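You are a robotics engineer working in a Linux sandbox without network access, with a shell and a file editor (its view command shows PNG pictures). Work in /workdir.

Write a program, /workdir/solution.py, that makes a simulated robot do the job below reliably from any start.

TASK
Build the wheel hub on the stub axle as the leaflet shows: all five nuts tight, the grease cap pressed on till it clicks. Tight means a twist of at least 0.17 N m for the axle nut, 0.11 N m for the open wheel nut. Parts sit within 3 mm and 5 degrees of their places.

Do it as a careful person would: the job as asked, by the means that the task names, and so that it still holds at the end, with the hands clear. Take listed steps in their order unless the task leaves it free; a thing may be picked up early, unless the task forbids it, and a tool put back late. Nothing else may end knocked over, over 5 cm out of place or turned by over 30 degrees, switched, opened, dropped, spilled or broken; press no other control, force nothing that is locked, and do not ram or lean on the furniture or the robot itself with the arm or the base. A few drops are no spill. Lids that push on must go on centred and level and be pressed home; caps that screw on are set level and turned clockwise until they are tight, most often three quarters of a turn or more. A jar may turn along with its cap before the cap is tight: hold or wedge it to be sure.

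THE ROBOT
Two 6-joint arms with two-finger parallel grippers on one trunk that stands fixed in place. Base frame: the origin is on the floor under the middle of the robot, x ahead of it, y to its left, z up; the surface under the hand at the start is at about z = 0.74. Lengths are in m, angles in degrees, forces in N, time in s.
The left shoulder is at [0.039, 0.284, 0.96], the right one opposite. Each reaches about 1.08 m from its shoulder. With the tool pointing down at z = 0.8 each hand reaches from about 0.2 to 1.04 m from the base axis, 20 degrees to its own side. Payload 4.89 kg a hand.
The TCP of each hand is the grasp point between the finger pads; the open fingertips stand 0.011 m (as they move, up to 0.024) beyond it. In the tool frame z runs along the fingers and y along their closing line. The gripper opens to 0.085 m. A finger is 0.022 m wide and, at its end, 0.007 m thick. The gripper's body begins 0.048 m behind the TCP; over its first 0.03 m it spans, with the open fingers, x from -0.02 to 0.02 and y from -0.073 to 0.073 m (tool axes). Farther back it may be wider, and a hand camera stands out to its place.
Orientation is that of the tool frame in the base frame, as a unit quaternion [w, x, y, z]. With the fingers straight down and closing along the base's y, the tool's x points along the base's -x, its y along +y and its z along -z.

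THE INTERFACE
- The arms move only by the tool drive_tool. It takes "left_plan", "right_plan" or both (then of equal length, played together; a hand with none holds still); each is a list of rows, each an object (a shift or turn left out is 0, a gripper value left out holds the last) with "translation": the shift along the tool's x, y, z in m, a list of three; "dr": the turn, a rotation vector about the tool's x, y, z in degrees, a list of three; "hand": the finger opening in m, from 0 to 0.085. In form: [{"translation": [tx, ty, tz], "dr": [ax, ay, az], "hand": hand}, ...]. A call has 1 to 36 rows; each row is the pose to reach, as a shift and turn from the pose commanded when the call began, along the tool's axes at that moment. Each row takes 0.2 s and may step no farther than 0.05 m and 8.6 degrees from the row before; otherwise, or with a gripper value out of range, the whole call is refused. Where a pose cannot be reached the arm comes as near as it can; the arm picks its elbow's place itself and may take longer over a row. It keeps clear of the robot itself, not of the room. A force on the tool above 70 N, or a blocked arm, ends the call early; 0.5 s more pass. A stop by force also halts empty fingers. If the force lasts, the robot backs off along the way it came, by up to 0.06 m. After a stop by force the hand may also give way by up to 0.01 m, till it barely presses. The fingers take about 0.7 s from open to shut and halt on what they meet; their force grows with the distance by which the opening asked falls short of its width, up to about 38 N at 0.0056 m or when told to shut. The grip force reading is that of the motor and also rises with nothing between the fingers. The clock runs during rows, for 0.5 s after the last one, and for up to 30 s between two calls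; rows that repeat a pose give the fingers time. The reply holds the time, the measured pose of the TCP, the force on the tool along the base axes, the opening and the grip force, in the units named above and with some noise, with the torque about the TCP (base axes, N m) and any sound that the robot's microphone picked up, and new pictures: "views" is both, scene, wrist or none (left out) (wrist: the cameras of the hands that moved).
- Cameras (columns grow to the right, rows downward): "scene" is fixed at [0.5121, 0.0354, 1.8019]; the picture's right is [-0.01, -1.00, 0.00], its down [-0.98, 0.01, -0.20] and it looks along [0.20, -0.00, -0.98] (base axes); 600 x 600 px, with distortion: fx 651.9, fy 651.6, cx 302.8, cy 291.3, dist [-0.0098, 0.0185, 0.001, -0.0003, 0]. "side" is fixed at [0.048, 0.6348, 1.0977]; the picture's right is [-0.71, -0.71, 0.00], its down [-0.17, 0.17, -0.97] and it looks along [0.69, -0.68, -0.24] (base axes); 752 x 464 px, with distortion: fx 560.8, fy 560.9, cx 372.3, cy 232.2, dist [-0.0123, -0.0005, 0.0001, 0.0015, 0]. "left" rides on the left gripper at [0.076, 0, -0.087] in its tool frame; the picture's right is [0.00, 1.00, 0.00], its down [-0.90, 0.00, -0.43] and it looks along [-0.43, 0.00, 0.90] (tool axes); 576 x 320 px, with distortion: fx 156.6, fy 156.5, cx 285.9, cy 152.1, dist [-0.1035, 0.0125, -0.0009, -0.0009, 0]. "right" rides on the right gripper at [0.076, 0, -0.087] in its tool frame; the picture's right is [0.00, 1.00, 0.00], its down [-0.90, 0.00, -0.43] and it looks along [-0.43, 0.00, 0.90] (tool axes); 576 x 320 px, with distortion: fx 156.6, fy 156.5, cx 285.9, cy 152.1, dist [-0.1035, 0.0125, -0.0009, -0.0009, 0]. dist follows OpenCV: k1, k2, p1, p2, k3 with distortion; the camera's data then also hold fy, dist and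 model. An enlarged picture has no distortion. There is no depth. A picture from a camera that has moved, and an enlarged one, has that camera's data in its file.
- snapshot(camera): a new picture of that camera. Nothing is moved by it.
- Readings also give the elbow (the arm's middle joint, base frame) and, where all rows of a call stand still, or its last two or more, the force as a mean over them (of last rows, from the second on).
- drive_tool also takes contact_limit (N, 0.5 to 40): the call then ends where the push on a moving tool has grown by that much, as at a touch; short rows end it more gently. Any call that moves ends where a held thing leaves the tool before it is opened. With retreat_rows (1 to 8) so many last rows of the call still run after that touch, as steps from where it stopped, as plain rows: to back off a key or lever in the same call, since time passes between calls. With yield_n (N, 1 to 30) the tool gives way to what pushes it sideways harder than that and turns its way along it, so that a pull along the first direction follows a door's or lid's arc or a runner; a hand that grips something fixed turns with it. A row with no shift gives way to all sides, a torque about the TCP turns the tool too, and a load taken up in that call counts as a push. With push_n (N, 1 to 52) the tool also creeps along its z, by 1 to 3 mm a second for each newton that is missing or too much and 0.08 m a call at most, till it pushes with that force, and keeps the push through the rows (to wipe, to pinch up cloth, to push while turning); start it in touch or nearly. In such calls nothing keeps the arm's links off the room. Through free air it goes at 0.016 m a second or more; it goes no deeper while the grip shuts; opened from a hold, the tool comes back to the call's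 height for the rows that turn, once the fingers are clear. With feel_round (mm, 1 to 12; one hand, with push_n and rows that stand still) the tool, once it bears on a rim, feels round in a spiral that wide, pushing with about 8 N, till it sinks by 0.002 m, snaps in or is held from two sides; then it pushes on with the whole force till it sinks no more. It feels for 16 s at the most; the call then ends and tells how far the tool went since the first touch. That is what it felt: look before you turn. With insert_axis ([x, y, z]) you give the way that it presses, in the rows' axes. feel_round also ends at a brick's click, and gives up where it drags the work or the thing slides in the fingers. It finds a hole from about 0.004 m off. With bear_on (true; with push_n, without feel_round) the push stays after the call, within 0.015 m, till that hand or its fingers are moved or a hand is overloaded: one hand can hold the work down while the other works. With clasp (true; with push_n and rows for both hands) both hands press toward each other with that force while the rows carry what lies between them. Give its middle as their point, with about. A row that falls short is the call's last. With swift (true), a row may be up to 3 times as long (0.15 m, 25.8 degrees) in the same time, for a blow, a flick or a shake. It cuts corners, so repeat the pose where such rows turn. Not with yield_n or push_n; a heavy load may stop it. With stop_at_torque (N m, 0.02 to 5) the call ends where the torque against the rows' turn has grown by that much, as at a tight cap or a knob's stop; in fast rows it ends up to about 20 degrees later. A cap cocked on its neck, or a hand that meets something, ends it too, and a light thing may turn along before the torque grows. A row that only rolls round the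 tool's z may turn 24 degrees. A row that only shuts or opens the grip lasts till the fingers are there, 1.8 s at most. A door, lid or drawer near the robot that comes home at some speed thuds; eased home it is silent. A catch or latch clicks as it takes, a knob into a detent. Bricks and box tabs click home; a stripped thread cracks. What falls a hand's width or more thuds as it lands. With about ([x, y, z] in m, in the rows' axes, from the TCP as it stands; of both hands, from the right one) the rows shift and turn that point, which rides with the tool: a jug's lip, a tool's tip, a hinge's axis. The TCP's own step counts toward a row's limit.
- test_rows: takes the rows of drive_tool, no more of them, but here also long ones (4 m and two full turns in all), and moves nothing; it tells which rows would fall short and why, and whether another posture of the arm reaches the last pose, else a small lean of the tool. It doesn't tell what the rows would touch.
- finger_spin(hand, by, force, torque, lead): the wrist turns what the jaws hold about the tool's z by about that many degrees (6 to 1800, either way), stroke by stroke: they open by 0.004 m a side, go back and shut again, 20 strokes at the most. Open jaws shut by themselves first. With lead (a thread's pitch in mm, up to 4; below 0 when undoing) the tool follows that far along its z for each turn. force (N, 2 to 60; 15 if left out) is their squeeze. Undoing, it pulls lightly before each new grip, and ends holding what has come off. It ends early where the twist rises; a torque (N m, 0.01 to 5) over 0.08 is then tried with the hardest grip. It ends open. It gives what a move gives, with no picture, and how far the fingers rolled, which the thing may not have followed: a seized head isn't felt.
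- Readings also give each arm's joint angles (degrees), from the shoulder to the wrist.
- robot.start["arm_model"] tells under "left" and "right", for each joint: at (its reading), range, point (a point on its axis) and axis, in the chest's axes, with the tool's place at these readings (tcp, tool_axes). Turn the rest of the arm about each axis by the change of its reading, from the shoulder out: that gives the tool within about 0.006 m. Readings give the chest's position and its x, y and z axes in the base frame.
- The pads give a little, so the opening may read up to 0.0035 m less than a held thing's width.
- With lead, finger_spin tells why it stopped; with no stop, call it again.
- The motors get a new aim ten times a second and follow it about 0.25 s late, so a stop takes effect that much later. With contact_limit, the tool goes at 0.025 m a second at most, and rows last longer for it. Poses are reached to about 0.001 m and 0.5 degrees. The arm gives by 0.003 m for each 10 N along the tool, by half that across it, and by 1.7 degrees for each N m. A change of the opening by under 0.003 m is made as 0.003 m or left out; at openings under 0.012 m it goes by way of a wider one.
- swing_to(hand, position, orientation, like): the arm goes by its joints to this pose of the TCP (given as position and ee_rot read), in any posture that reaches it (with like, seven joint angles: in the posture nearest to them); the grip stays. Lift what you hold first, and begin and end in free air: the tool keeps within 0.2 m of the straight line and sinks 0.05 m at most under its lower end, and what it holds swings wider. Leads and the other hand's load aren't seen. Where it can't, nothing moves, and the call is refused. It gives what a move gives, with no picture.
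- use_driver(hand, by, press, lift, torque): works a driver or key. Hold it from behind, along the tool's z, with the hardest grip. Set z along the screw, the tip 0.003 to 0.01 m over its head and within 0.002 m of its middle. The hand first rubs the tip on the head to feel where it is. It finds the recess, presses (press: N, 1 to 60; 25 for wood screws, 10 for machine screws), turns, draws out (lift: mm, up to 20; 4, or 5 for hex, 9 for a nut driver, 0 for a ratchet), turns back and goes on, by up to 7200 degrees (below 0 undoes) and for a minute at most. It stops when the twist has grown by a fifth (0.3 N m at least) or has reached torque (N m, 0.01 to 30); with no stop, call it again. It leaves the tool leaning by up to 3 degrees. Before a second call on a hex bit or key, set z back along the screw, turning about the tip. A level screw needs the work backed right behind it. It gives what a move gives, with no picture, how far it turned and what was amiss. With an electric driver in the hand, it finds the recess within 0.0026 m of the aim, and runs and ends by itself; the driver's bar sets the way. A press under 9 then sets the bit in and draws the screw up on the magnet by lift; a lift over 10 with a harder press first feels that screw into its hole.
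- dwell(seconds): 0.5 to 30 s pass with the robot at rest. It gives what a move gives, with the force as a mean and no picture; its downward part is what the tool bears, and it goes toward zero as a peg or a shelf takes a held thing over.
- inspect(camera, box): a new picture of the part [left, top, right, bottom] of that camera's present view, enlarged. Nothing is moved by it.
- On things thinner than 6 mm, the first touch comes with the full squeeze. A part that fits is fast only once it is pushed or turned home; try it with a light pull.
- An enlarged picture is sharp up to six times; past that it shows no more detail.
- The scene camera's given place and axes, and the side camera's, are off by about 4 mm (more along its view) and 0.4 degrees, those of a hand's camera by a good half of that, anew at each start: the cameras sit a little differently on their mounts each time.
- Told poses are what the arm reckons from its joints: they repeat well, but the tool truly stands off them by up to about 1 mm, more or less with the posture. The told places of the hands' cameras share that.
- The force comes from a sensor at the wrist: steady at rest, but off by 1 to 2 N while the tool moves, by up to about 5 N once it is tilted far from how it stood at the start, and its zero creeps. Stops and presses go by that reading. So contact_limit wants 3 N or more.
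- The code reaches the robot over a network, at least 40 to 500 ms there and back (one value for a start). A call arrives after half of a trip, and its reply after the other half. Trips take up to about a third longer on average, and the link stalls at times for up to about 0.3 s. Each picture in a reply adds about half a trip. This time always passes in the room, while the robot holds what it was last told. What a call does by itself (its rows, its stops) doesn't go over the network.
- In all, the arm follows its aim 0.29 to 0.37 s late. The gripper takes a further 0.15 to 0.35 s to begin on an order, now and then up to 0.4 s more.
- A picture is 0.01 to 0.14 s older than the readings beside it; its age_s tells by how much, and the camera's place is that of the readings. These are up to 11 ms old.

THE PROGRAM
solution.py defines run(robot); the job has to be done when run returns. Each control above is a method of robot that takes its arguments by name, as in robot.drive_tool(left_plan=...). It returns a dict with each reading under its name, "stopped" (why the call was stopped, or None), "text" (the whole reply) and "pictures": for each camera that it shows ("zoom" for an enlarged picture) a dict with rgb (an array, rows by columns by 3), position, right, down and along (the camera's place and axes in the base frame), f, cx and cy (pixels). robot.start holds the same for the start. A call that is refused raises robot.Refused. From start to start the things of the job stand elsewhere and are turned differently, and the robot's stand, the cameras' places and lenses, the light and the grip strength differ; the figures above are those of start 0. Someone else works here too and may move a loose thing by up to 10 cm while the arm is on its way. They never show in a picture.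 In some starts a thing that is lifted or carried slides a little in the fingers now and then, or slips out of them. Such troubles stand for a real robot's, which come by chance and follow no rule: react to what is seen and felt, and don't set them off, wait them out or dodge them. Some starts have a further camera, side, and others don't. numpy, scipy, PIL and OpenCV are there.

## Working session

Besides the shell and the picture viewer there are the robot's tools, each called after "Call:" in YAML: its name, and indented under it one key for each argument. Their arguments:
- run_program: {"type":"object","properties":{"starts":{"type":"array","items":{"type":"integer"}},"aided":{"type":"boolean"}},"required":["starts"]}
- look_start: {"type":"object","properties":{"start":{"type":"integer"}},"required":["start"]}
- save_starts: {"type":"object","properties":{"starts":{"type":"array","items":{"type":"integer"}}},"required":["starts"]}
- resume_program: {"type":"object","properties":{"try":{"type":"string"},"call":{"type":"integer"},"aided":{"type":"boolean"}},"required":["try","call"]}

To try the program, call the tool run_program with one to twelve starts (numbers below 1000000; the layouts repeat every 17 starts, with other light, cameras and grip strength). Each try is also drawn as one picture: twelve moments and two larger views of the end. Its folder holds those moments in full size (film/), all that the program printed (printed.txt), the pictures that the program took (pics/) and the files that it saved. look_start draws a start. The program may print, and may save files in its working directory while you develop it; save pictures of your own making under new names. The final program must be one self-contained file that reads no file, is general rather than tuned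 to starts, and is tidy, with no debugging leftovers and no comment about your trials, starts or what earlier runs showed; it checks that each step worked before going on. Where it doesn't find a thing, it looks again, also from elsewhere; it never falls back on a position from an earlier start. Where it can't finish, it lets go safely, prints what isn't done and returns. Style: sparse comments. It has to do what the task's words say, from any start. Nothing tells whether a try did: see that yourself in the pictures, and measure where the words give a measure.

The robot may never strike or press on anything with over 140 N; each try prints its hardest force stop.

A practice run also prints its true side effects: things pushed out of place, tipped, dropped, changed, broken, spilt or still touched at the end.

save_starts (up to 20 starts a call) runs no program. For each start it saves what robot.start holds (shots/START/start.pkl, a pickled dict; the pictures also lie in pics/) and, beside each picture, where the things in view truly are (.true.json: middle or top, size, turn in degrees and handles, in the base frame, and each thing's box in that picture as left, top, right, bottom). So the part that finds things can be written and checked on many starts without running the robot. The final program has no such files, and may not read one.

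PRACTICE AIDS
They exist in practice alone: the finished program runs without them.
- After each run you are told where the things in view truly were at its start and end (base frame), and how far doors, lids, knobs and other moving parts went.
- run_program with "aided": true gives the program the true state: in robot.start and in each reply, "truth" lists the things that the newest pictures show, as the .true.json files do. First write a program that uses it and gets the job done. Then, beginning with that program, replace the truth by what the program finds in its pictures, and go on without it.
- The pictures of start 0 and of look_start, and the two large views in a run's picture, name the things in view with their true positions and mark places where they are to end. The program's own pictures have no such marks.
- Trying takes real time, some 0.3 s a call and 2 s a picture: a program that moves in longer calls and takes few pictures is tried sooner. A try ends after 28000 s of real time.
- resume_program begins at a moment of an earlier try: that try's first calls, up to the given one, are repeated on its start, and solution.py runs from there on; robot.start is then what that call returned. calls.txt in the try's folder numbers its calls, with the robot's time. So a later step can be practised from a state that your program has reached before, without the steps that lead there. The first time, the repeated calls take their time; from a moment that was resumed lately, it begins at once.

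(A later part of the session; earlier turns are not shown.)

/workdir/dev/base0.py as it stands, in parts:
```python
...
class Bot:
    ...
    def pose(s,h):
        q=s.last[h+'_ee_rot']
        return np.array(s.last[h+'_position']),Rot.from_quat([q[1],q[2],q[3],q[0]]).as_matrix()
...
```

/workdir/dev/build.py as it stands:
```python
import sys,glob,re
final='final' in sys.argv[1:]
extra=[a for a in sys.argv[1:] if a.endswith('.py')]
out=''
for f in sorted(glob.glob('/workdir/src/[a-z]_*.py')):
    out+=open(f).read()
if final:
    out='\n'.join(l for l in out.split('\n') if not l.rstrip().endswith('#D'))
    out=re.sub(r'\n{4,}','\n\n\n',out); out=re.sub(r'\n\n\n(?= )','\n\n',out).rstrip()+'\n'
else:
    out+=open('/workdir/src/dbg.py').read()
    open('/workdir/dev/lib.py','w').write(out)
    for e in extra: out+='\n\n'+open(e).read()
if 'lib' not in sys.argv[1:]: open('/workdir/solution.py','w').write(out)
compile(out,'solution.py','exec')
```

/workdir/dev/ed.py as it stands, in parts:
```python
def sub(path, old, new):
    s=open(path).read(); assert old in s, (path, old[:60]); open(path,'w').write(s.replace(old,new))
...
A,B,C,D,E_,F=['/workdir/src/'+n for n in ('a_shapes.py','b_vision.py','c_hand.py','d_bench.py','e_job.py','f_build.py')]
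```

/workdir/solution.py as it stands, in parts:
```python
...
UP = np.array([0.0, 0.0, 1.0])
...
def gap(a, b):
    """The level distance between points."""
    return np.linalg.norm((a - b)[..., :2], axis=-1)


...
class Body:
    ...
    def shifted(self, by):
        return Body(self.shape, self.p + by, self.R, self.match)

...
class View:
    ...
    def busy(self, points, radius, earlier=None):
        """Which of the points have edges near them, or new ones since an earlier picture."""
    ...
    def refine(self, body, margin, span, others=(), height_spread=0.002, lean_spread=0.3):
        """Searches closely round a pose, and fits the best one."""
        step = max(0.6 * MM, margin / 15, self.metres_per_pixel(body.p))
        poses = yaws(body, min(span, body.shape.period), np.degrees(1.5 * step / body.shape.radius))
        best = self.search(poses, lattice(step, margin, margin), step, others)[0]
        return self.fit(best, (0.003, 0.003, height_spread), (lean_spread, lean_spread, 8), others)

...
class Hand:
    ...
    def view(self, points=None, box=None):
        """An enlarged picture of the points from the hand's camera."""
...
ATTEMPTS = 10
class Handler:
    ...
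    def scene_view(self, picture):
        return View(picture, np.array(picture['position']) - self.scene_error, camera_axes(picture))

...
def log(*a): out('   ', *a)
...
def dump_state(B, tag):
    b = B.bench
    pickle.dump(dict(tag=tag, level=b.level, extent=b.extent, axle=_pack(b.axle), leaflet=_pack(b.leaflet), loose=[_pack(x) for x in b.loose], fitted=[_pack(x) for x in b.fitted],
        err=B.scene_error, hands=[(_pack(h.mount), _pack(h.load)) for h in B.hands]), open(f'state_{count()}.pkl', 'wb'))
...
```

```bash
cd /workdir && cat src/e_job.py
```

```text
TRAVEL_HEIGHT = 0.125
WORKPLACE = np.array([(-0.15, -0.3), (0, 0.3)])
ATTEMPTS = 10


class Handler:
    """Finds the parts and brings them to the fitter, the hand that puts them on."""

    def __init__(self, robot):
        readings = dict(robot.start)
        self.hands = [Hand(robot, readings, side) for side in ('left', 'right')]
        self.fitter = self.hands[0]
        self.scene = robot.start['pictures'].get('scene') or robot.snapshot(camera='scene')['pictures']['scene']
        self.scene_error = np.zeros(3)
        self.bench, self.candidates, self.first_tiles = Bench(), [], []

    def nearer_to(self, p):
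        return min(self.hands, key=lambda hand: gap(p, hand.base))

    def travel(self, hand, p, R, opening=None):
        """Up, across over everything on the table, and gently down."""
        if p is not hand.rest:
            self.park(*(other for other in self.hands if other is not hand))
        start, end = self.crossing(hand, p, R)
        if gap(start, end) < 0.003 and np.linalg.norm(rotvec_of(R.T @ hand.aim.R)) < 0.05:
            start = end = p + UP * max(0, hand.aim.p[2] - p[2])
        if start[2] > hand.aim.p[2] + MM and not hand.move(start, step=0.015):
            raise Setback('the hand was stopped on its way up')
        for q, T in self.route(hand, end, R):
            if not hand.move(q, T, opening=opening):
                raise Setback('the hand was stopped on its way across')
        if end[2] > p[2] + MM and not hand.move(p, R, 0.005, contact_limit=8):
            raise Setback('the hand met something on its way down')

    def crossing(self, hand, p, R):
        """The ends of the way across; a load bound for the table is kept low if nothing tall is between."""
        hull, bench = hand.hull, self.bench
        for height in (0.07 if bench.left_over(HUB) else 0.05, TRAVEL_HEIGHT):
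            start, end = (q + UP * max(0, bench.level + height - q[2] - (hull @ T[2]).min())
                          for q, T in ((hand.aim.p, hand.aim.R), (p, R)))
            lift = start - hand.aim.p
            if hand.load and end[2] > p[2] + MM and clearance(np.vstack(
                    [q + lift + hull @ T.T for q, T in hand.rows(end - lift, R, 0.015)]), bench.around()) > 0.015:
                break
        return start, end

    def route(self, hand, p, R):
        """The straight way, or one that bends toward the robot to pass the leaflet."""
        rows, hull = hand.rows(p, R, 0.03), hand.hull[::5]
        tent = 1 - np.abs(np.linspace(-1, 1, len(rows) + 1)[1:])
        for bend in (0, 0.04, 0.08, 0.12, 0.16):
            swept = np.vstack([q - (bend * s, 0, 0) + hull @ T.T for s, (q, T) in zip(tent, rows)])
            if not self.bench.leaflet or clearance(swept, [self.bench.leaflet]) > 0.005:
                q, T = rows[(len(rows) - 1) // 2]
                return [(q - (bend, 0, 0), T), (p, R)] if bend else [(p, R)]
        return [(p, R)]

    def park(self, *hands):
        for hand in hands:
            if gap(hand.aim.p, hand.rest) > 0.02:
                self.travel(hand, hand.rest, attitude(0), OPEN)

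    def scene_pictures(self):
        """The whole bench from the scene camera, then its enlarged parts."""
        self.park(*self.hands)
        eye, axes = np.array(self.scene['position']), camera_axes(self.scene)
        pixels = raw_pixels(self.scene, eye, axes, lattice(0.025, *AREA[1]) + AREA[0])
        boxes = [[0, 0, *self.scene['rgb'].shape[1::-1]]] + tile_boxes(self.scene, pixels)
        return [self.fitter.call('inspect', camera='scene', box=box)['pictures']['zoom'] for box in boxes]

    def scene_view(self, picture):
        return View(picture, np.array(picture['position']) - self.scene_error, camera_axes(picture))

    def hand_views(self, middle):
        """The bench from the hands' cameras, one viewpoint after another."""
        for turn, (x, y) in product((0, 150), ((-0.05, -0.12), (-0.05, 0.16), (-0.1, -0.35), (0.1, 0))):
            p = middle + (x, y * self.fitter.sign, 0.2)
            hand = self.fitter if self.fitter.reaches(p) else self.nearer_to(p)
            while not hand.reaches(p):
                p -= 0.02 * unit(p - hand.base)
            self.travel(hand, p, attitude(hand.heading(p) + turn), OPEN)
            region = lattice(0.02, 0.16, 0.16) + np.r_[p[:2], self.bench.level]
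            yield from (hand.view(box=box) for box in tile_boxes(hand.lens, hand.pixels(region)))

    def find_axle(self, whole):
        """Finds the stub axle, and has the hand best placed for it and the hub measure it from close by."""
        views = chain([whole], self.hand_views(AREA[0]))
        axle = next(filter(None, (self.bench.find_large(view, AXLE, 90) for view in views)), None)
        if not axle:
            raise Setback('the stub axle is not to be seen')
        hub = self.bench.find_large(whole, HUB, 90) or axle
        able = [hand for hand in self.hands if hand.reaches(axle.p + UP * 0.19)] or [self.nearer_to(axle.p)]
        hand = self.fitter = min(able, key=lambda hand: gap(hub.p, hand.base))
        hand = self.fitter = other_fitter(self)  #D
        for height, margin in ((0.19, 0.03), (0.17, 0.004)):
            self.travel(hand, axle.p + UP * height, attitude(hand.heading(axle.p)), OPEN)
            view = hand.view_of(axle, margin)
            axle = view.refine(axle, margin, 10, height_spread=0.004, lean_spread=0.1)
            log('axle', axle); view.draw([axle], f'{count()}_axle')  #D
            if axle.match < 0.6:
                raise Setback('the stub axle is not where it was seen')
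        return Body(AXLE, axle.p, about_z(axle.yaw))

    def calibrate(self, hand):
        """Tries one background after another until the hand's camera shows the fingers well."""
        for x, y in ((0.62, 0.2), (0.66, 0.05), (0.56, 0.1)):
            if hand.calibrate() > 0.93:
                return
            self.travel(hand, np.array([x, y * hand.sign, TABLE + 0.2]), attitude(0), OPEN)
        if not hand.calibrate():
            raise Setback(f'the {hand.side} camera does not show the fingers well')

    def prepare(self):
        """Calibrates the hands' cameras on the fingers and the scene camera on the axle, and takes stock."""
        bench = self.bench
        for hand in self.hands:
            self.calibrate(hand)
        pictures = self.scene_pictures()
        whole = self.scene_view(pictures[0])
        keep(whole)  #D
        bench.leaflet = bench.find_large(whole, LEAFLET, 70, LEAFLET_AREA)
        bench.axle = self.find_axle(whole)
        bench.level = bench.axle.p[2]
        shown = whole.fit(whole.refine(bench.axle, 0.03, 0), 0.015, (0.1, 0.1, 5))
        if shown.match > 0.6:
            self.scene_error += shown.p - bench.axle.p
        bench.leaflet = bench.leaflet and self.scene_view(pictures[0]).refine(bench.leaflet, 0.02, 0, height_spread=0.004)
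        log('scene error', self.scene_error * 1000, shown, bench.leaflet)  #D
        self.survey(pictures)
        places = np.array([b.p[:2] for b in bench.loose if b.match > SURE] + list(bench.axle.p[:2] + WORKPLACE))
        bench.extent = places.min(0), places.max(0)

    def survey(self, pictures=None):
        """Takes stock with the scene camera; what stands nowhere is sought on its side where something is new."""
        bench = self.bench
        whole, *tiles = pictures or self.scene_pictures()
        for k, p in enumerate([whole] + tiles): keep(self.scene_view(p), f's{k}')  #D
        bench.loose, bench.blocked = [], []
        if bench.hub:
            bench.follow_hub(self.scene_view(tile) for tile in tiles)
        hub = bench.find_large(self.scene_view(whole), HUB, 90) if bench.left_over(HUB) else None
        poses = [standing(shape) for shape in PARTS if shape is not HUB and bench.left_over(shape)]
        found = [b for tile in tiles for b in bench.spot(self.scene_view(tile), poses)] + ([hub] if hub else [])
        bench.take_stock(found)
        poses = [fallen(shape) for shape in bench.unfound() for fallen in (lying, upside_down)]
        if any(poses):
            for tile, earlier in zip(tiles, self.first_tiles):
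                found += bench.spot(self.scene_view(tile), poses, self.scene_view(earlier))
            bench.take_stock(found)
        self.candidates, self.first_tiles = found, self.first_tiles or tiles

    def search_for(self, shape):
        """Looks from the hands for a part that the scene camera misses."""
        bench = self.bench
        for view in self.hand_views(bench.axle.p):
            self.candidates += (list(filter(None, [bench.find_large(view, HUB, 90)])) if shape is HUB
                                else bench.spot(view, [standing(shape), lying(shape), upside_down(shape)]))
            bench.take_stock(self.candidates)
            if any(b.shape is shape and bench.trust(b) > SURE for b in bench.loose):
                break

    def look_at(self, hand, part):
        """Measures a loose part with the hand's camera, however it stands or lies."""
        bench, shape, margin = self.bench, part.shape, 0.014
        bench.loose.remove(part)
        view, others = hand.view_of(part, margin), bench.fixtures + [b for b in bench.loose if b.shape is HUB]
        place = bench.ground(part.middle[None])[0]
        places = [place, np.r_[place[:2], bench.level + PEG_SHOULDER]] if shape is WASHER else [place]
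        fits = [view.refine(Body(shape, p), margin, 90, others) for p in places]
        fits += [view.refine(b.shifted(place), margin, 0, others) for b in upside_down(shape)]
        for poses, spread in ((lying(shape), 1), (leaning(shape), 10)):
            if poses and max(b.match for b in fits) < 0.88:
                step = 1.5 * MM
                start = view.search([b.shifted(place) for b in poses], lattice(step, margin, margin), step, others)[0]
                rough = view.fit(start, 0.006, (spread, spread, 10), others, (12, 8, 5, 3, 2, 2))
                rested = rough.resting_on(np.r_[rough.middle[:2], place[2]])
                fits += [rough, view.refine(rested, 0.006, 0, others, lean_spread=spread)]
        seen = max(fits, key=lambda b: b.match - 0.1 * (1 < b.tilt < 8))
        log('look', part, '->', seen, [round(b.match, 2) for b in fits]); view.draw([seen], f'{count()}_{shape.name}', others)  #D
        if seen.match < 0.62:
            bench.phantoms.append(part)
            raise Setback(f'the {shape.name} is not where it was seen')
        bench.loose.append(seen)
        return seen

    def pick(self, hand, part, to_mount):
        """Takes a loose part after a close look; tells whether there was room to."""
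        bench, shape = self.bench, part.shape
        grip = bench.grip(hand, part, to_mount)[0]
        for _ in range(3):
            if grip is None:
                return False
            log('grip', grip, f'room {grip.room*1000:.1f}')  #D
            rise = UP * (part.highest + 0.035 + fingertip(shape.width) - grip.p[2])
            self.travel(hand, grip.p + bench.way_out(grip, part) + rise, grip.R, grip.shape.opening)
            part = self.look_at(hand, part)
            grip = bench.grip(hand, part, to_mount)[0]
            if grip and (np.linalg.norm(rotvec_of(grip.R.T @ hand.aim.R)) < np.radians(25)
                         and gap(grip.p + bench.way_out(grip, part), hand.aim.p) < 0.03):
                break
        else:
            return False
        out = bench.way_out(grip, part)
        hand.move(grip.p + out + rise, grip.R, 0.01, grip.shape.opening, contact_limit=8)
        if hand.move(grip.p + out, grip.R, 0.005, contact_limit=8) and out.any():
            hand.move(grip.p, grip.R, 0.005, contact_limit=8)
        if np.linalg.norm(hand.tool.p - grip.p) > (0.007 if shape is WASHER else 0.004):
            raise Setback(f'something is in the way at the {shape.name}')
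        hand.shut()
        if not part.narrowest - 0.0035 < hand.width < grip.shape.opening - PLAY + 0.002:
            raise Setback(f'the fingers did not close squarely on the {shape.name}')
        bench.loose.remove(part)
        tool, across = hand.tool, hand.tool.R[:, 1]
        hand.load = part.squared(across).shifted(-across * tool.local(part.middle)[1]).relative_to(tool)
        if out.any() and not hand.move(grip.p + out + UP * 0.006, step=0.005, contact_limit=10):
            raise Setback(f'the {shape.name} catches under the flange')
        return True

    def set_down(self, hand):
        """Stands the load on a free place where the fitter can take it squarely."""
        bench, shape = self.bench, hand.load.shape
        for place in bench.free_places(shape, hand.tool.p, self.fitter)[:150]:
            pose = bench.roomiest(hand, [hand.holding(place, yaw) for yaw in range(0, 360, 20)])[0]
            if pose:
                bench.blocked.append(place)
                self.travel(hand, pose.p + UP * 0.035, pose.R)
                if hand.move(pose.p - UP * 0.012, pose.R, 0.004, contact_limit=5) or hand.tool.p[2] > pose.p[2] + 0.012:
                    raise Setback(f'the {shape.name} does not come to rest on the table')
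                bench.blocked.pop()
                break
        else:
            hand.move(hand.aim.p + UP * (bench.level - hand.held.lowest - 0.006), step=0.004, contact_limit=5)
        held = hand.held
        hand.release()
        settled = held.turned(turned(swing(held.axis, UP))) if held.tilt < 30 else held
        bench.loose.append(settled.resting_on(np.r_[held.middle[:2], bench.level]))

    def shift(self, part):
        """Moves a part, or else what is in its way, to where the fitter can take it squarely."""
        bench, hands = self.bench, self.hands
        for thing in [part] + bench.hindrances(hands, part):
            costs = [bench.grip(hand, thing, False)[1] for hand in hands]
            if min(costs) < np.inf:
                hand = hands[np.argmin(costs)]
                if thing is not part:
                    bench.blocked += [part.middle, thing.middle]
                if self.pick(hand, thing, False):
                    self.set_down(hand)
                return
        bench.phantoms.append(part)
        raise Setback(f'neither hand gets at the {part.shape.name}')

    def fetch(self, shape):
        """Ends with a part of that shape in the fitter's fingers."""
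        bench = self.bench
        needed = SURE if sum(b.shape is shape for b in bench.phantoms) % 3 == 2 else DOUBTFUL
        if not any(b.shape is shape and bench.trust(b) > needed for b in bench.loose):
            self.search_for(shape)
        for _ in range(6):
            parts = [b for b in bench.loose if b.shape is shape]
            if not parts:
                break
            costs = [bench.grip(self.fitter, b, True)[1] for b in parts]
            cost, part = min(zip(costs, parts),
                             key=lambda pair: (bench.trust(pair[1]) < SURE, pair[0], gap(pair[1].p, self.fitter.base)))
            if cost == np.inf:
                self.shift(part)
            elif self.pick(self.fitter, part, True):
                return
        raise Setback(f'no {shape.name} is at hand')

    def let_go(self):
        """Empties the hands, setting down what they carry."""
        for hand in self.hands:
            if hand.load:
                self.set_down(hand)
            elif hand.width < OPEN - 0.003:
                hand.release()
```

```bash
cd /workdir && cat src/f_build.py
```

```text
CAP_SEAT = 84 * MM


class Builder(Handler):
    """Puts the parts on in the leaflet's order; heights are those of undersides, over the table."""

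    def attempt(self, step, *arguments):
        """Runs a step, and after a setback looks the bench over and runs it again."""
        for tries in range(ATTEMPTS):
            try:
                if tries:
                    self.let_go()
                    if self.bench.extent:
                        self.survey()
                return step(*arguments, again=tries > 0)
            except Setback as setback:
                log('SETBACK', setback); print('setback:', setback); dump_state(self, 'setback')  #D
                if tries == ATTEMPTS - 1:
                    raise

    def start(self, again):
        self.prepare()

    def seat(self, shape, height):
        """A part's place on the axle; the hub's studs stand over the corners of the plate."""
        axle = self.bench.axle
        return Body(shape, axle.p + UP * height, about_z(axle.yaw + 45))

    def on_spindle(self, seat, rise, margin=0.002):
        """The part as the fitter's camera shows it at its seat or up to rise above; None if it isn't there."""
        view, others = self.fitter.view_of(seat, margin + 0.004, rise), self.bench.fixtures
        step = max(0.8 * MM, view.metres_per_pixel(seat.p))
        shifts = lattice(step, margin, margin, rise / 2 + 0.002) + UP * rise / 2
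        poses = yaws(seat, seat.shape.period, np.degrees(1.5 * step / seat.shape.radius))
        needed = 0.7 if seat.shape in (BEARING, SPACER) else 0.57
        cocked = [seat.turned(turned(about_z(a) @ [np.radians(5), 0, 0])) for a in range(0, 360, 45)]
        for trials in ([(poses, shifts), (poses, lattice(step / 2, MM, MM))], [(cocked, shifts)]):
            starts = [view.search(*trial, step, others)[0] for trial in trials]
            seen = max((view.fit(start, (0.001, 0.001, 0.003), (2, 2, 8), others, reaches)
                        for start in starts for reaches in ((6, 4, 3, 2, 2), (2, 2, 2))), key=lambda b: b.match)
            log('spindle', seen, f'off {(seen.p - seat.p) * 1000}'); view.draw([seen], f'{count()}_on', others)  #D
            if seen.match > needed and gap(seen.p, seat.p) < margin + 0.002:
                return seen
            if seat.shape is not BEARING:
                break
        return None

    def look_over(self, spindle, seat, margin=0.002, opening=OPEN):
        """Looks for a part anywhere on a spindle, from a second side if need be."""
        hand, tip = self.fitter, spindle.p + UP * spindle.shape.height
        for turn in (0, 60):
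            self.travel(hand, tip + UP * 0.057, attitude(hand.heading(tip) + turn), opening)
            seen = self.on_spindle(seat, tip[2] - seat.p[2], margin)
            if seen:
                return seen
        return None

    def bring_over(self, p, yaw):
        """Carries the load to the spindle at p and measures it there."""
        hand = self.fitter
        pose = hand.holding(np.r_[p[:2], self.bench.level + TRAVEL_HEIGHT], yaw)
        self.travel(hand, pose.p, pose.R)
        hand.look_at_load()

    def lower(self, tip, yaw, bottom, home):
        """Slides the load over the spindle's tip until it bears, which has to be below home."""
        hand = self.fitter
        pose = hand.holding(tip + UP * 0.004, yaw)
        hand.move(pose.p + UP * 0.004, pose.R, 0.005, contact_limit=8)
        hand.move(pose.p, pose.R, 0.002, contact_limit=8)
        for spiral in (2, 3, 4, None):
            hand.move(np.r_[pose.p[:2], hand.tool.p[2] - hand.held.lowest + bottom - 0.004], pose.R, 0.002,
                      contact_limit=6)
            log('lowered', hand.held, 'off', (hand.held.middle - tip)[:2] * 1000, f'lowest {(hand.held.lowest - self.bench.level) * 1000:.1f}')  #D
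            if hand.held.lowest < home:
                return
            if spiral:
                borne = hand.tool.p[2]
                hand.stay(3, push_n=10, feel_round=spiral)
                if hand.tool.p[2] < borne - 0.0015:
                    pose.p = hand.tool.p
                else:
                    hand.move(np.r_[pose.p[:2], borne + 0.002], pose.R, 0.002)
        raise Setback(f'the {hand.load.shape.name} jams on its way down')

    def put_on_axle(self, seat, home):
        hand, axle = self.fitter, self.bench.axle.p
        self.fetch(seat.shape)
        yaw = hand.heading(axle)
        if seat.shape is HUB:
            yaw += wrapped(seat.yaw - hand.load.carried_by(hand.holding(axle, yaw)).yaw, HUB.period)
        self.bring_over(axle, yaw)
        self.lower(axle + UP * AXLE.height, yaw, seat.p[2], axle[2] + home)

    def tamp(self, part, seat, force):
        """Presses down a ring that hangs on the axle, with one fingertip on its high side."""
        hand, opening = self.fitter, 0.046 if part.shape is HUB else 0.024
        heading = hand.heading(seat.p)
        R = attitude(heading + wrapped(bearing_of(part.axis) + 90 - heading, 180))
        top = seat.p + UP * (part.shape.height + fingertip(opening))
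        self.travel(hand, top + UP * (part.p[2] - seat.p[2] + 0.01), R, opening)
        hand.move(top - UP * 0.006, R, 0.002, contact_limit=force)

    def mount(self, shape, height, home, again):
        seat = self.seat(shape, height)
        if not (again and self.look_over(self.bench.axle, seat)):
            self.put_on_axle(seat, home)
            self.fitter.release()
        for play, force in ((0.0018, 12), (0.0025, 20), (0.003, 30), (0.003, None)):
            seen = self.look_over(self.bench.axle, seat)
            if seen and seen.p[2] < seat.p[2] + play and seen.tilt < 2:
                self.bench.fitted.append(Body(shape, seat.p, about_z(seen.yaw)))
                return
            if not (seen and force):
                raise Setback(f'the {shape.name} is not in its seat')
            self.tamp(seen, seat, force)

    def clear_round_axle(self, again):
        """Moves away what the hub's flange would cover."""
        bench = self.bench
        for _ in range(5):
            self.survey()
            covered = [b for b in bench.loose if b.shape not in (HUB, PEG, WASHER) and bench.trust(b) > DOUBTFUL
                       and gap(b.middle, bench.axle.p) < ASIDE + b.shape.radius - 0.005]
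            if not covered:
                return
            for part in covered:
                if part in bench.loose:
                    self.shift(part)
        raise Setback('there is no room round the axle')

    def take_flats(self, nut):
        """Sets the open fingers squarely round a nut on its thread."""
        hand, shape = self.fitter, nut.shape
        p = nut.middle + UP * (shape.grip_height - shape.height / 2 + fingertip(shape.width))
        now = hand.angles(hand.aim.p, hand.aim.R)[0]
        yaw = now + wrapped(nut.yaw + 30 - now, 60)
        yaw -= 60 * np.sign(yaw - hand.heading(p)) * (abs(yaw - hand.heading(p)) > 150)
        if hand.width < shape.width + PLAY - 0.003:
            hand.stay(1, shape.width + PLAY)
        if not hand.move(p, attitude(yaw), 0.004, contact_limit=8):
            raise Setback(f'the fingers met something round the {shape.name}')

    def twist(self, torque):
        """Turns the gripped nut on by degrees; tells whether it stood that twist."""
        hand = self.fitter
        rest = np.mean([hand.stay(1)[f'{hand.side}_wrist_torque'][2] for _ in range(3)])
        hand.shut()
        p, (yaw, lean), twists = hand.aim.p, hand.angles(hand.aim.p, hand.aim.R), [0]
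        for k in range(1, 20):
            hand.drive([(p, attitude(yaw - k, lean))] * 2)
            twists.append(hand.reading('wrist_torque')[2] - rest)
            if min(twists[-2:]) > torque or twists[-1] > 1.4 * torque:
                break
        else:
            k = None
        log('twists', np.array(twists), 'rest', rest)  #D
        hand.release()
        return k is not None

    def tighten(self, seat, torque, moved=lambda p: None):
        """Runs down the nut between the fingers, and returns it once it is seated and tight."""
        hand, shape = self.fitter, seat.shape
        for _ in range(10):
            hand.load = None
            reply = hand.call('finger_spin', hand=hand.side, by=1800, lead=1.5, torque=0.8 * torque)
            hand.aim = hand.tool
            nut = self.on_spindle(seat, 0.022, 0.004)
            if not nut:
                raise Setback(f'the {shape.name} is no longer on its thread')
            seat.p[:2] = nut.p[:2]
            moved(nut.p)
            self.take_flats(nut)
            if 'twist' in str(reply['stopped']):
                if nut.p[2] > seat.p[2] + 0.0025:
                    raise Setback(f'the {shape.name} binds before its seat')
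                if self.twist(torque):
                    return nut
        raise Setback(f'the {shape.name} does not come tight')

    def fasten_axle_nut(self, again):
        seat = self.seat(AXLE_NUT, 93.5 * MM)
        seen = again and self.look_over(self.bench.axle, seat)
        if seen:
            self.take_flats(seen)
        else:
            self.put_on_axle(seat.shifted(UP * 9 * MM), 106 * MM)
        self.bench.fitted.append(self.tighten(seat, 0.26))

    def press_cap(self, again):
        hand, seat = self.fitter, self.seat(CAP, CAP_SEAT)
        if not (again and self.look_over(self.bench.axle, seat)):
            hand.sounds.clear()
            self.put_on_axle(seat, 89 * MM)
            hand.release()
        top = seat.p + UP * (CAP.height + fingertip(0))
        self.travel(hand, top + UP * 0.012, attitude(hand.heading(top)))
        hand.shut()
        hand.move(top - UP * 0.003, step=0.002, contact_limit=5)
        for force in (15, 25, 35, 45, 52):
            if any('snap' in sound or 'click' in sound for sound in hand.sounds):
                break
            hand.stay(8, push_n=force)
        clicked = any('snap' in sound or 'click' in sound for sound in hand.sounds)
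        seen = self.look_over(self.bench.axle, seat)
        if not (clicked and seen and seen.p[2] < seat.p[2] + 0.003):
            raise Setback('the grease cap has not clicked home')
        self.bench.fitted.append(seat)

    def spin_hub(self, yaw):
        """Turns the hub to that yaw by its cap, in strokes too short to mix up the studs."""
        hand, bench = self.fitter, self.bench
        p = bench.axle.p + UP * (CAP_SEAT + CAP.grip_height + fingertip(CAP.width))
        heading = hand.heading(p)
        for _ in range(7):
            self.travel(hand, p + UP * 0.05, attitude(heading), CAP.width + PLAY)
            if not bench.follow_hub([hand.view_of(bench.hub, 0.004)]):
                raise Setback('the hub is not to be seen')
            turn = np.clip(wrapped(yaw - bench.hub.yaw), -30, 30)
            if abs(turn) < 2:
                return
            if not hand.move(p, step=0.004, contact_limit=8):
                raise Setback('the fingers met something round the grease cap')
            hand.shut()
            hand.drive([(p, attitude(heading + a)) for a in np.linspace(0, turn, 3 + int(abs(turn)))])
            hand.release()
            bench.turn_hub(0, bench.hub.p + about_z(turn) @ bench.hub.R[:, 0])
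        raise Setback('the hub does not turn')

    def square_hub(self, again):
        yaw = self.bench.hub.yaw
        self.spin_hub(yaw + wrapped(self.seat(HUB, 0).yaw - yaw, HUB.period))

    def fasten_wheel_nut(self, number, again):
        hand, bench = self.fitter, self.bench
        stud = studs_of(bench.hub)[number]
        if not hand.reaches(stud.p + UP * 0.075):
            aside = wrapped(stud.yaw - bearing_of(bench.axle.p - hand.base))
            self.spin_hub(bench.hub.yaw + np.copysign(90, aside))
            stud = studs_of(bench.hub)[number]
        yaw = hand.heading(stud.p) + wrapped(stud.yaw - hand.heading(stud.p), 180)
        seen = again and self.look_over(stud, Body(WHEEL_NUT, stud.p), 0.012, WHEEL_NUT.width + PLAY)
        if seen:
            hand.move(np.r_[seen.p[:2], hand.aim.p[2]])
            self.take_flats(seen)
        else:
            self.fetch(WHEEL_NUT)
            self.bring_over(stud.p, yaw)
            view, others = hand.view_of(stud, 0.014), [hand.held] + [b for b in bench.fitted if b.shape is CAP]
            seen = view.refine(stud, 0.012, 0, others, 0.0005, 0.1)
            log('stud', stud, '->', seen); view.draw([seen], f'{count()}_stud', others)  #D
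            if seen.match < 0.55:
                raise Setback('the stud is not where it was')
            bench.turn_hub(number, seen.p)
            self.lower(seen.p + UP * STUD.height, yaw, stud.p[2] + 0.01, stud.p[2] + 0.015)
        seat = Body(WHEEL_NUT, np.r_[seen.p[:2], stud.p[2] + 0.0017])
        bench.fitted.append(self.tighten(seat, 0.22, lambda p: bench.turn_hub(number, p)))

    def clear_hands(self, again):
        self.let_go()
        self.park(*self.hands)


def run(robot):
    builder = Builder(robot)
    steps = [('finding the parts', builder.start),
             ('inner bearing', builder.mount, BEARING, 40 * MM, 70 * MM),
             ('spacer', builder.mount, SPACER, 54 * MM, 70 * MM),
             ('making room for the hub', builder.clear_round_axle),
             ('hub', builder.mount, HUB, 40 * MM, 45 * MM),
             ('outer bearing', builder.mount, BEARING, 76 * MM, 89 * MM),
             ('washer', builder.mount, WASHER, 90 * MM, 100 * MM),
             ('axle nut', builder.fasten_axle_nut),
             ('grease cap', builder.press_cap)]
    steps += [(f'wheel nut {k + 1}', builder.fasten_wheel_nut, number) for k, number in enumerate((0, 2, 1, 3))]
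    steps += [('turning the hub as the leaflet shows', builder.square_hub)]
    steps = hook(builder, steps)  #D
    try:
        while steps:
            log('=====', steps[0][0]); dump_state(builder, steps[0][0])  #D
            builder.attempt(*steps[0][1:])
            steps.pop(0)
    except Setback as setback:
        print(f'Not done: {", ".join(step[0] for step in steps)} ({setback}).')
    try:
        builder.attempt(builder.clear_hands)
    except Setback as setback:
        print(f'The hands are not clear: {setback}.')
```

```bash
cd /workdir && cp -r src src_old9 && python3 dev/build.py final && awk 'length>120{print FILENAME": "FNR": "length": "$0}' solution.py; grep -n "#" solution.py; cat dev/ed.py; cat dev/chk.py; ls runs | tail -15
```

```text
solution.py: 738: 121:     """How far balls round the points are from the bodies; room to the leaflet, whose place is less sure, counts half."""
solution.py: 771: 121:             groups.setdefault(10 * round(tilt / 10), []).extend(pose.shifted(np.cross(R[:, 1], UP) * s) for s in offsets)
solution.py: 849: 121:         places = places[view.busy(places, 0.015, earlier) | view.busy(places, 0.033, earlier)] if len(places) else places
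solution.py: 866: 123:         return body.match - 0.25 * sum(b.shape is body.shape and gap(b.middle, body.middle) < 0.012 for b in self.phantoms)
solution.py: 1088: 122:         bench.leaflet = bench.leaflet and self.scene_view(pictures[0]).refine(bench.leaflet, 0.02, 0, height_spread=0.004)
53:# Shapes are given in mm, from the middle of their underside. An edge row is a point and its direction.
def sub(path, old, new):
    s=open(path).read(); assert old in s, (path, old[:60]); open(path,'w').write(s.replace(old,new))
def between(path, a, b, new):
    s=open(path).read(); i=s.index(a); j=s.index(b,i) if b else len(s); open(path,'w').write(s[:i]+new+s[j:])
A,B,C,D,E_,F=['/workdir/src/'+n for n in ('a_shapes.py','b_vision.py','c_hand.py','d_bench.py','e_job.py','f_build.py')]
import sys,re,glob
import numpy as np
for run in sys.argv[1:]:
    for d in sorted(glob.glob(f'/workdir/runs/{int(run):03d}_start*'),key=lambda s:int(s.split('start')[1])):
        L=open(d+'/log.txt').read()
        tw=[max(map(float,m.split())) for m in re.findall(r'twists \[([^\]]*)\]',L)]
        heard=re.findall(r'heard: ([^|\n]*)',L)
        hs={}
        for h in heard: hs[h.strip()[:28]]=hs.get(h.strip()[:28],0)+1
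        F=[np.linalg.norm(list(map(float,m.split()))) for m in re.findall(r' F \[([^\]]*)\]',L)]
        print(d.split('/')[-1],'twists',np.round(tw,2),hs,'feel',L.count('feel_round'),'tamp',len(re.findall(r"contact_limit': (12|20|30)",L)),'maxF',round(max(F)),re.findall(r'SETBACK (.*)',L))
030_start120
030_start121
030_start122
031_start123
031_start124
031_start125
031_start126
031_start127
031_start128
031_start129
031_start130
031_start131
031_start132
031_start133
031_start134
```

```bash
cd /workdir && cat > /tmp/e1.py <<'EOF'
import sys; sys.path.insert(0,'/workdir/dev')
from ed import *
sub(D,'''"""How far balls round the points are from the bodies; room to the leaflet, whose place is less sure, counts half."""''',
      '''"""How far balls round the points are from the bodies; room to the less surely placed leaflet counts half."""''')
sub(D,'''            groups.setdefault(10 * round(tilt / 10), []).extend(pose.shifted(np.cross(R[:, 1], UP) * s) for s in offsets)
''','''            along = np.cross(R[:, 1], UP)
            groups.setdefault(10 * round(tilt / 10), []).extend(pose.shifted(along * s) for s in offsets)
''')
sub(D,'''        places = places[view.busy(places, 0.015, earlier) | view.busy(places, 0.033, earlier)] if len(places) else places
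''','''        if len(places):
            places = places[view.busy(places, 0.015, earlier) | view.busy(places, 0.033, earlier)]
''')
sub(D,'''        return body.match - 0.25 * sum(b.shape is body.shape and gap(b.middle, body.middle) < 0.012 for b in self.phantoms)
''','''        misses = sum(b.shape is body.shape and gap(b.middle, body.middle) < 0.012 for b in self.phantoms)
        return body.match - 0.25 * misses
''')
sub(E_,'''        bench.leaflet = bench.leaflet and self.scene_view(pictures[0]).refine(bench.leaflet, 0.02, 0, height_spread=0.004)
''','''        if bench.leaflet:
            bench.leaflet = self.scene_view(pictures[0]).refine(bench.leaflet, 0.02, 0, height_spread=0.004)
''')
sub(F,'''                log('SETBACK', setback); print('setback:', setback); dump_state(self, 'setback')  #D
                if tries == ATTEMPTS - 1:
                    raise
''','''                log('SETBACK', setback); dump_state(self, 'setback')  #D
                if tries == ATTEMPTS - 1:
                    raise
                print(f'Looking again: {setback}.')
''')
EOF
python3 /tmp/e1.py && python3 dev/build.py final && awk 'length>120{print FILENAME": "FNR": "length": "$0}' solution.py; grep -n "log(\|keep(\|trace(\|count()\|hook\|other_fitter\|\.room\b\|open(\|pickle\|draw" solution.py; wc solution.py; python3 -m pyflakes solution.py 2>&1 | head; python3 - <<'EOF'
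import ast,re
s=open('/workdir/solution.py').read(); t=ast.parse(s)
names=[n.name for n in ast.walk(t) if isinstance(n,(ast.FunctionDef,ast.ClassDef))]
names+=[x.id for n in t.body if isinstance(n,ast.Assign) for tt in n.targets for x in ast.walk(tt) if isinstance(x,ast.Name)]
print([n for n in names if len(re.findall(r'\b'+n+r'\b',s))<2])
import builtins
defined=set(names)|set(dir(builtins))|{'np','cv2','Rotation','chain','product'}
for f in ast.walk(t):
    if isinstance(f,ast.FunctionDef):
        loc={a.arg for n in ast.walk(f) if isinstance(n,ast.arguments) for a in n.args+n.kwonlyargs+[x for x in (n.vararg,n.kwarg) if x]}|{n.id for n in ast.walk(f) if isinstance(n,ast.Name) and isinstance(n.ctx,ast.Store)}|{h.name for h in ast.walk(f) if isinstance(h,ast.ExceptHandler)}
        used={n.id for n in ast.walk(f) if isinstance(n,ast.Name) and isinstance(n.ctx,ast.Load)}
        if used-loc-defined: print('undefined',f.name,used-loc-defined)
        if loc-used-{'_','self',None}: print('unused',f.name,loc-used-{'_','self',None})
EOF
cp solution.py dev/final_v1.py
```

```text
925:            room = self.room(hand, pose, part)
 1523  9060 75593 solution.py
python3.13: No module named pyflakes
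[]
unused outline {'eye'}
unused start {'again'}
unused clear_round_axle {'again'}
unused tighten {'p'}
unused square_hub {'again'}
unused clear_hands {'again'}
```

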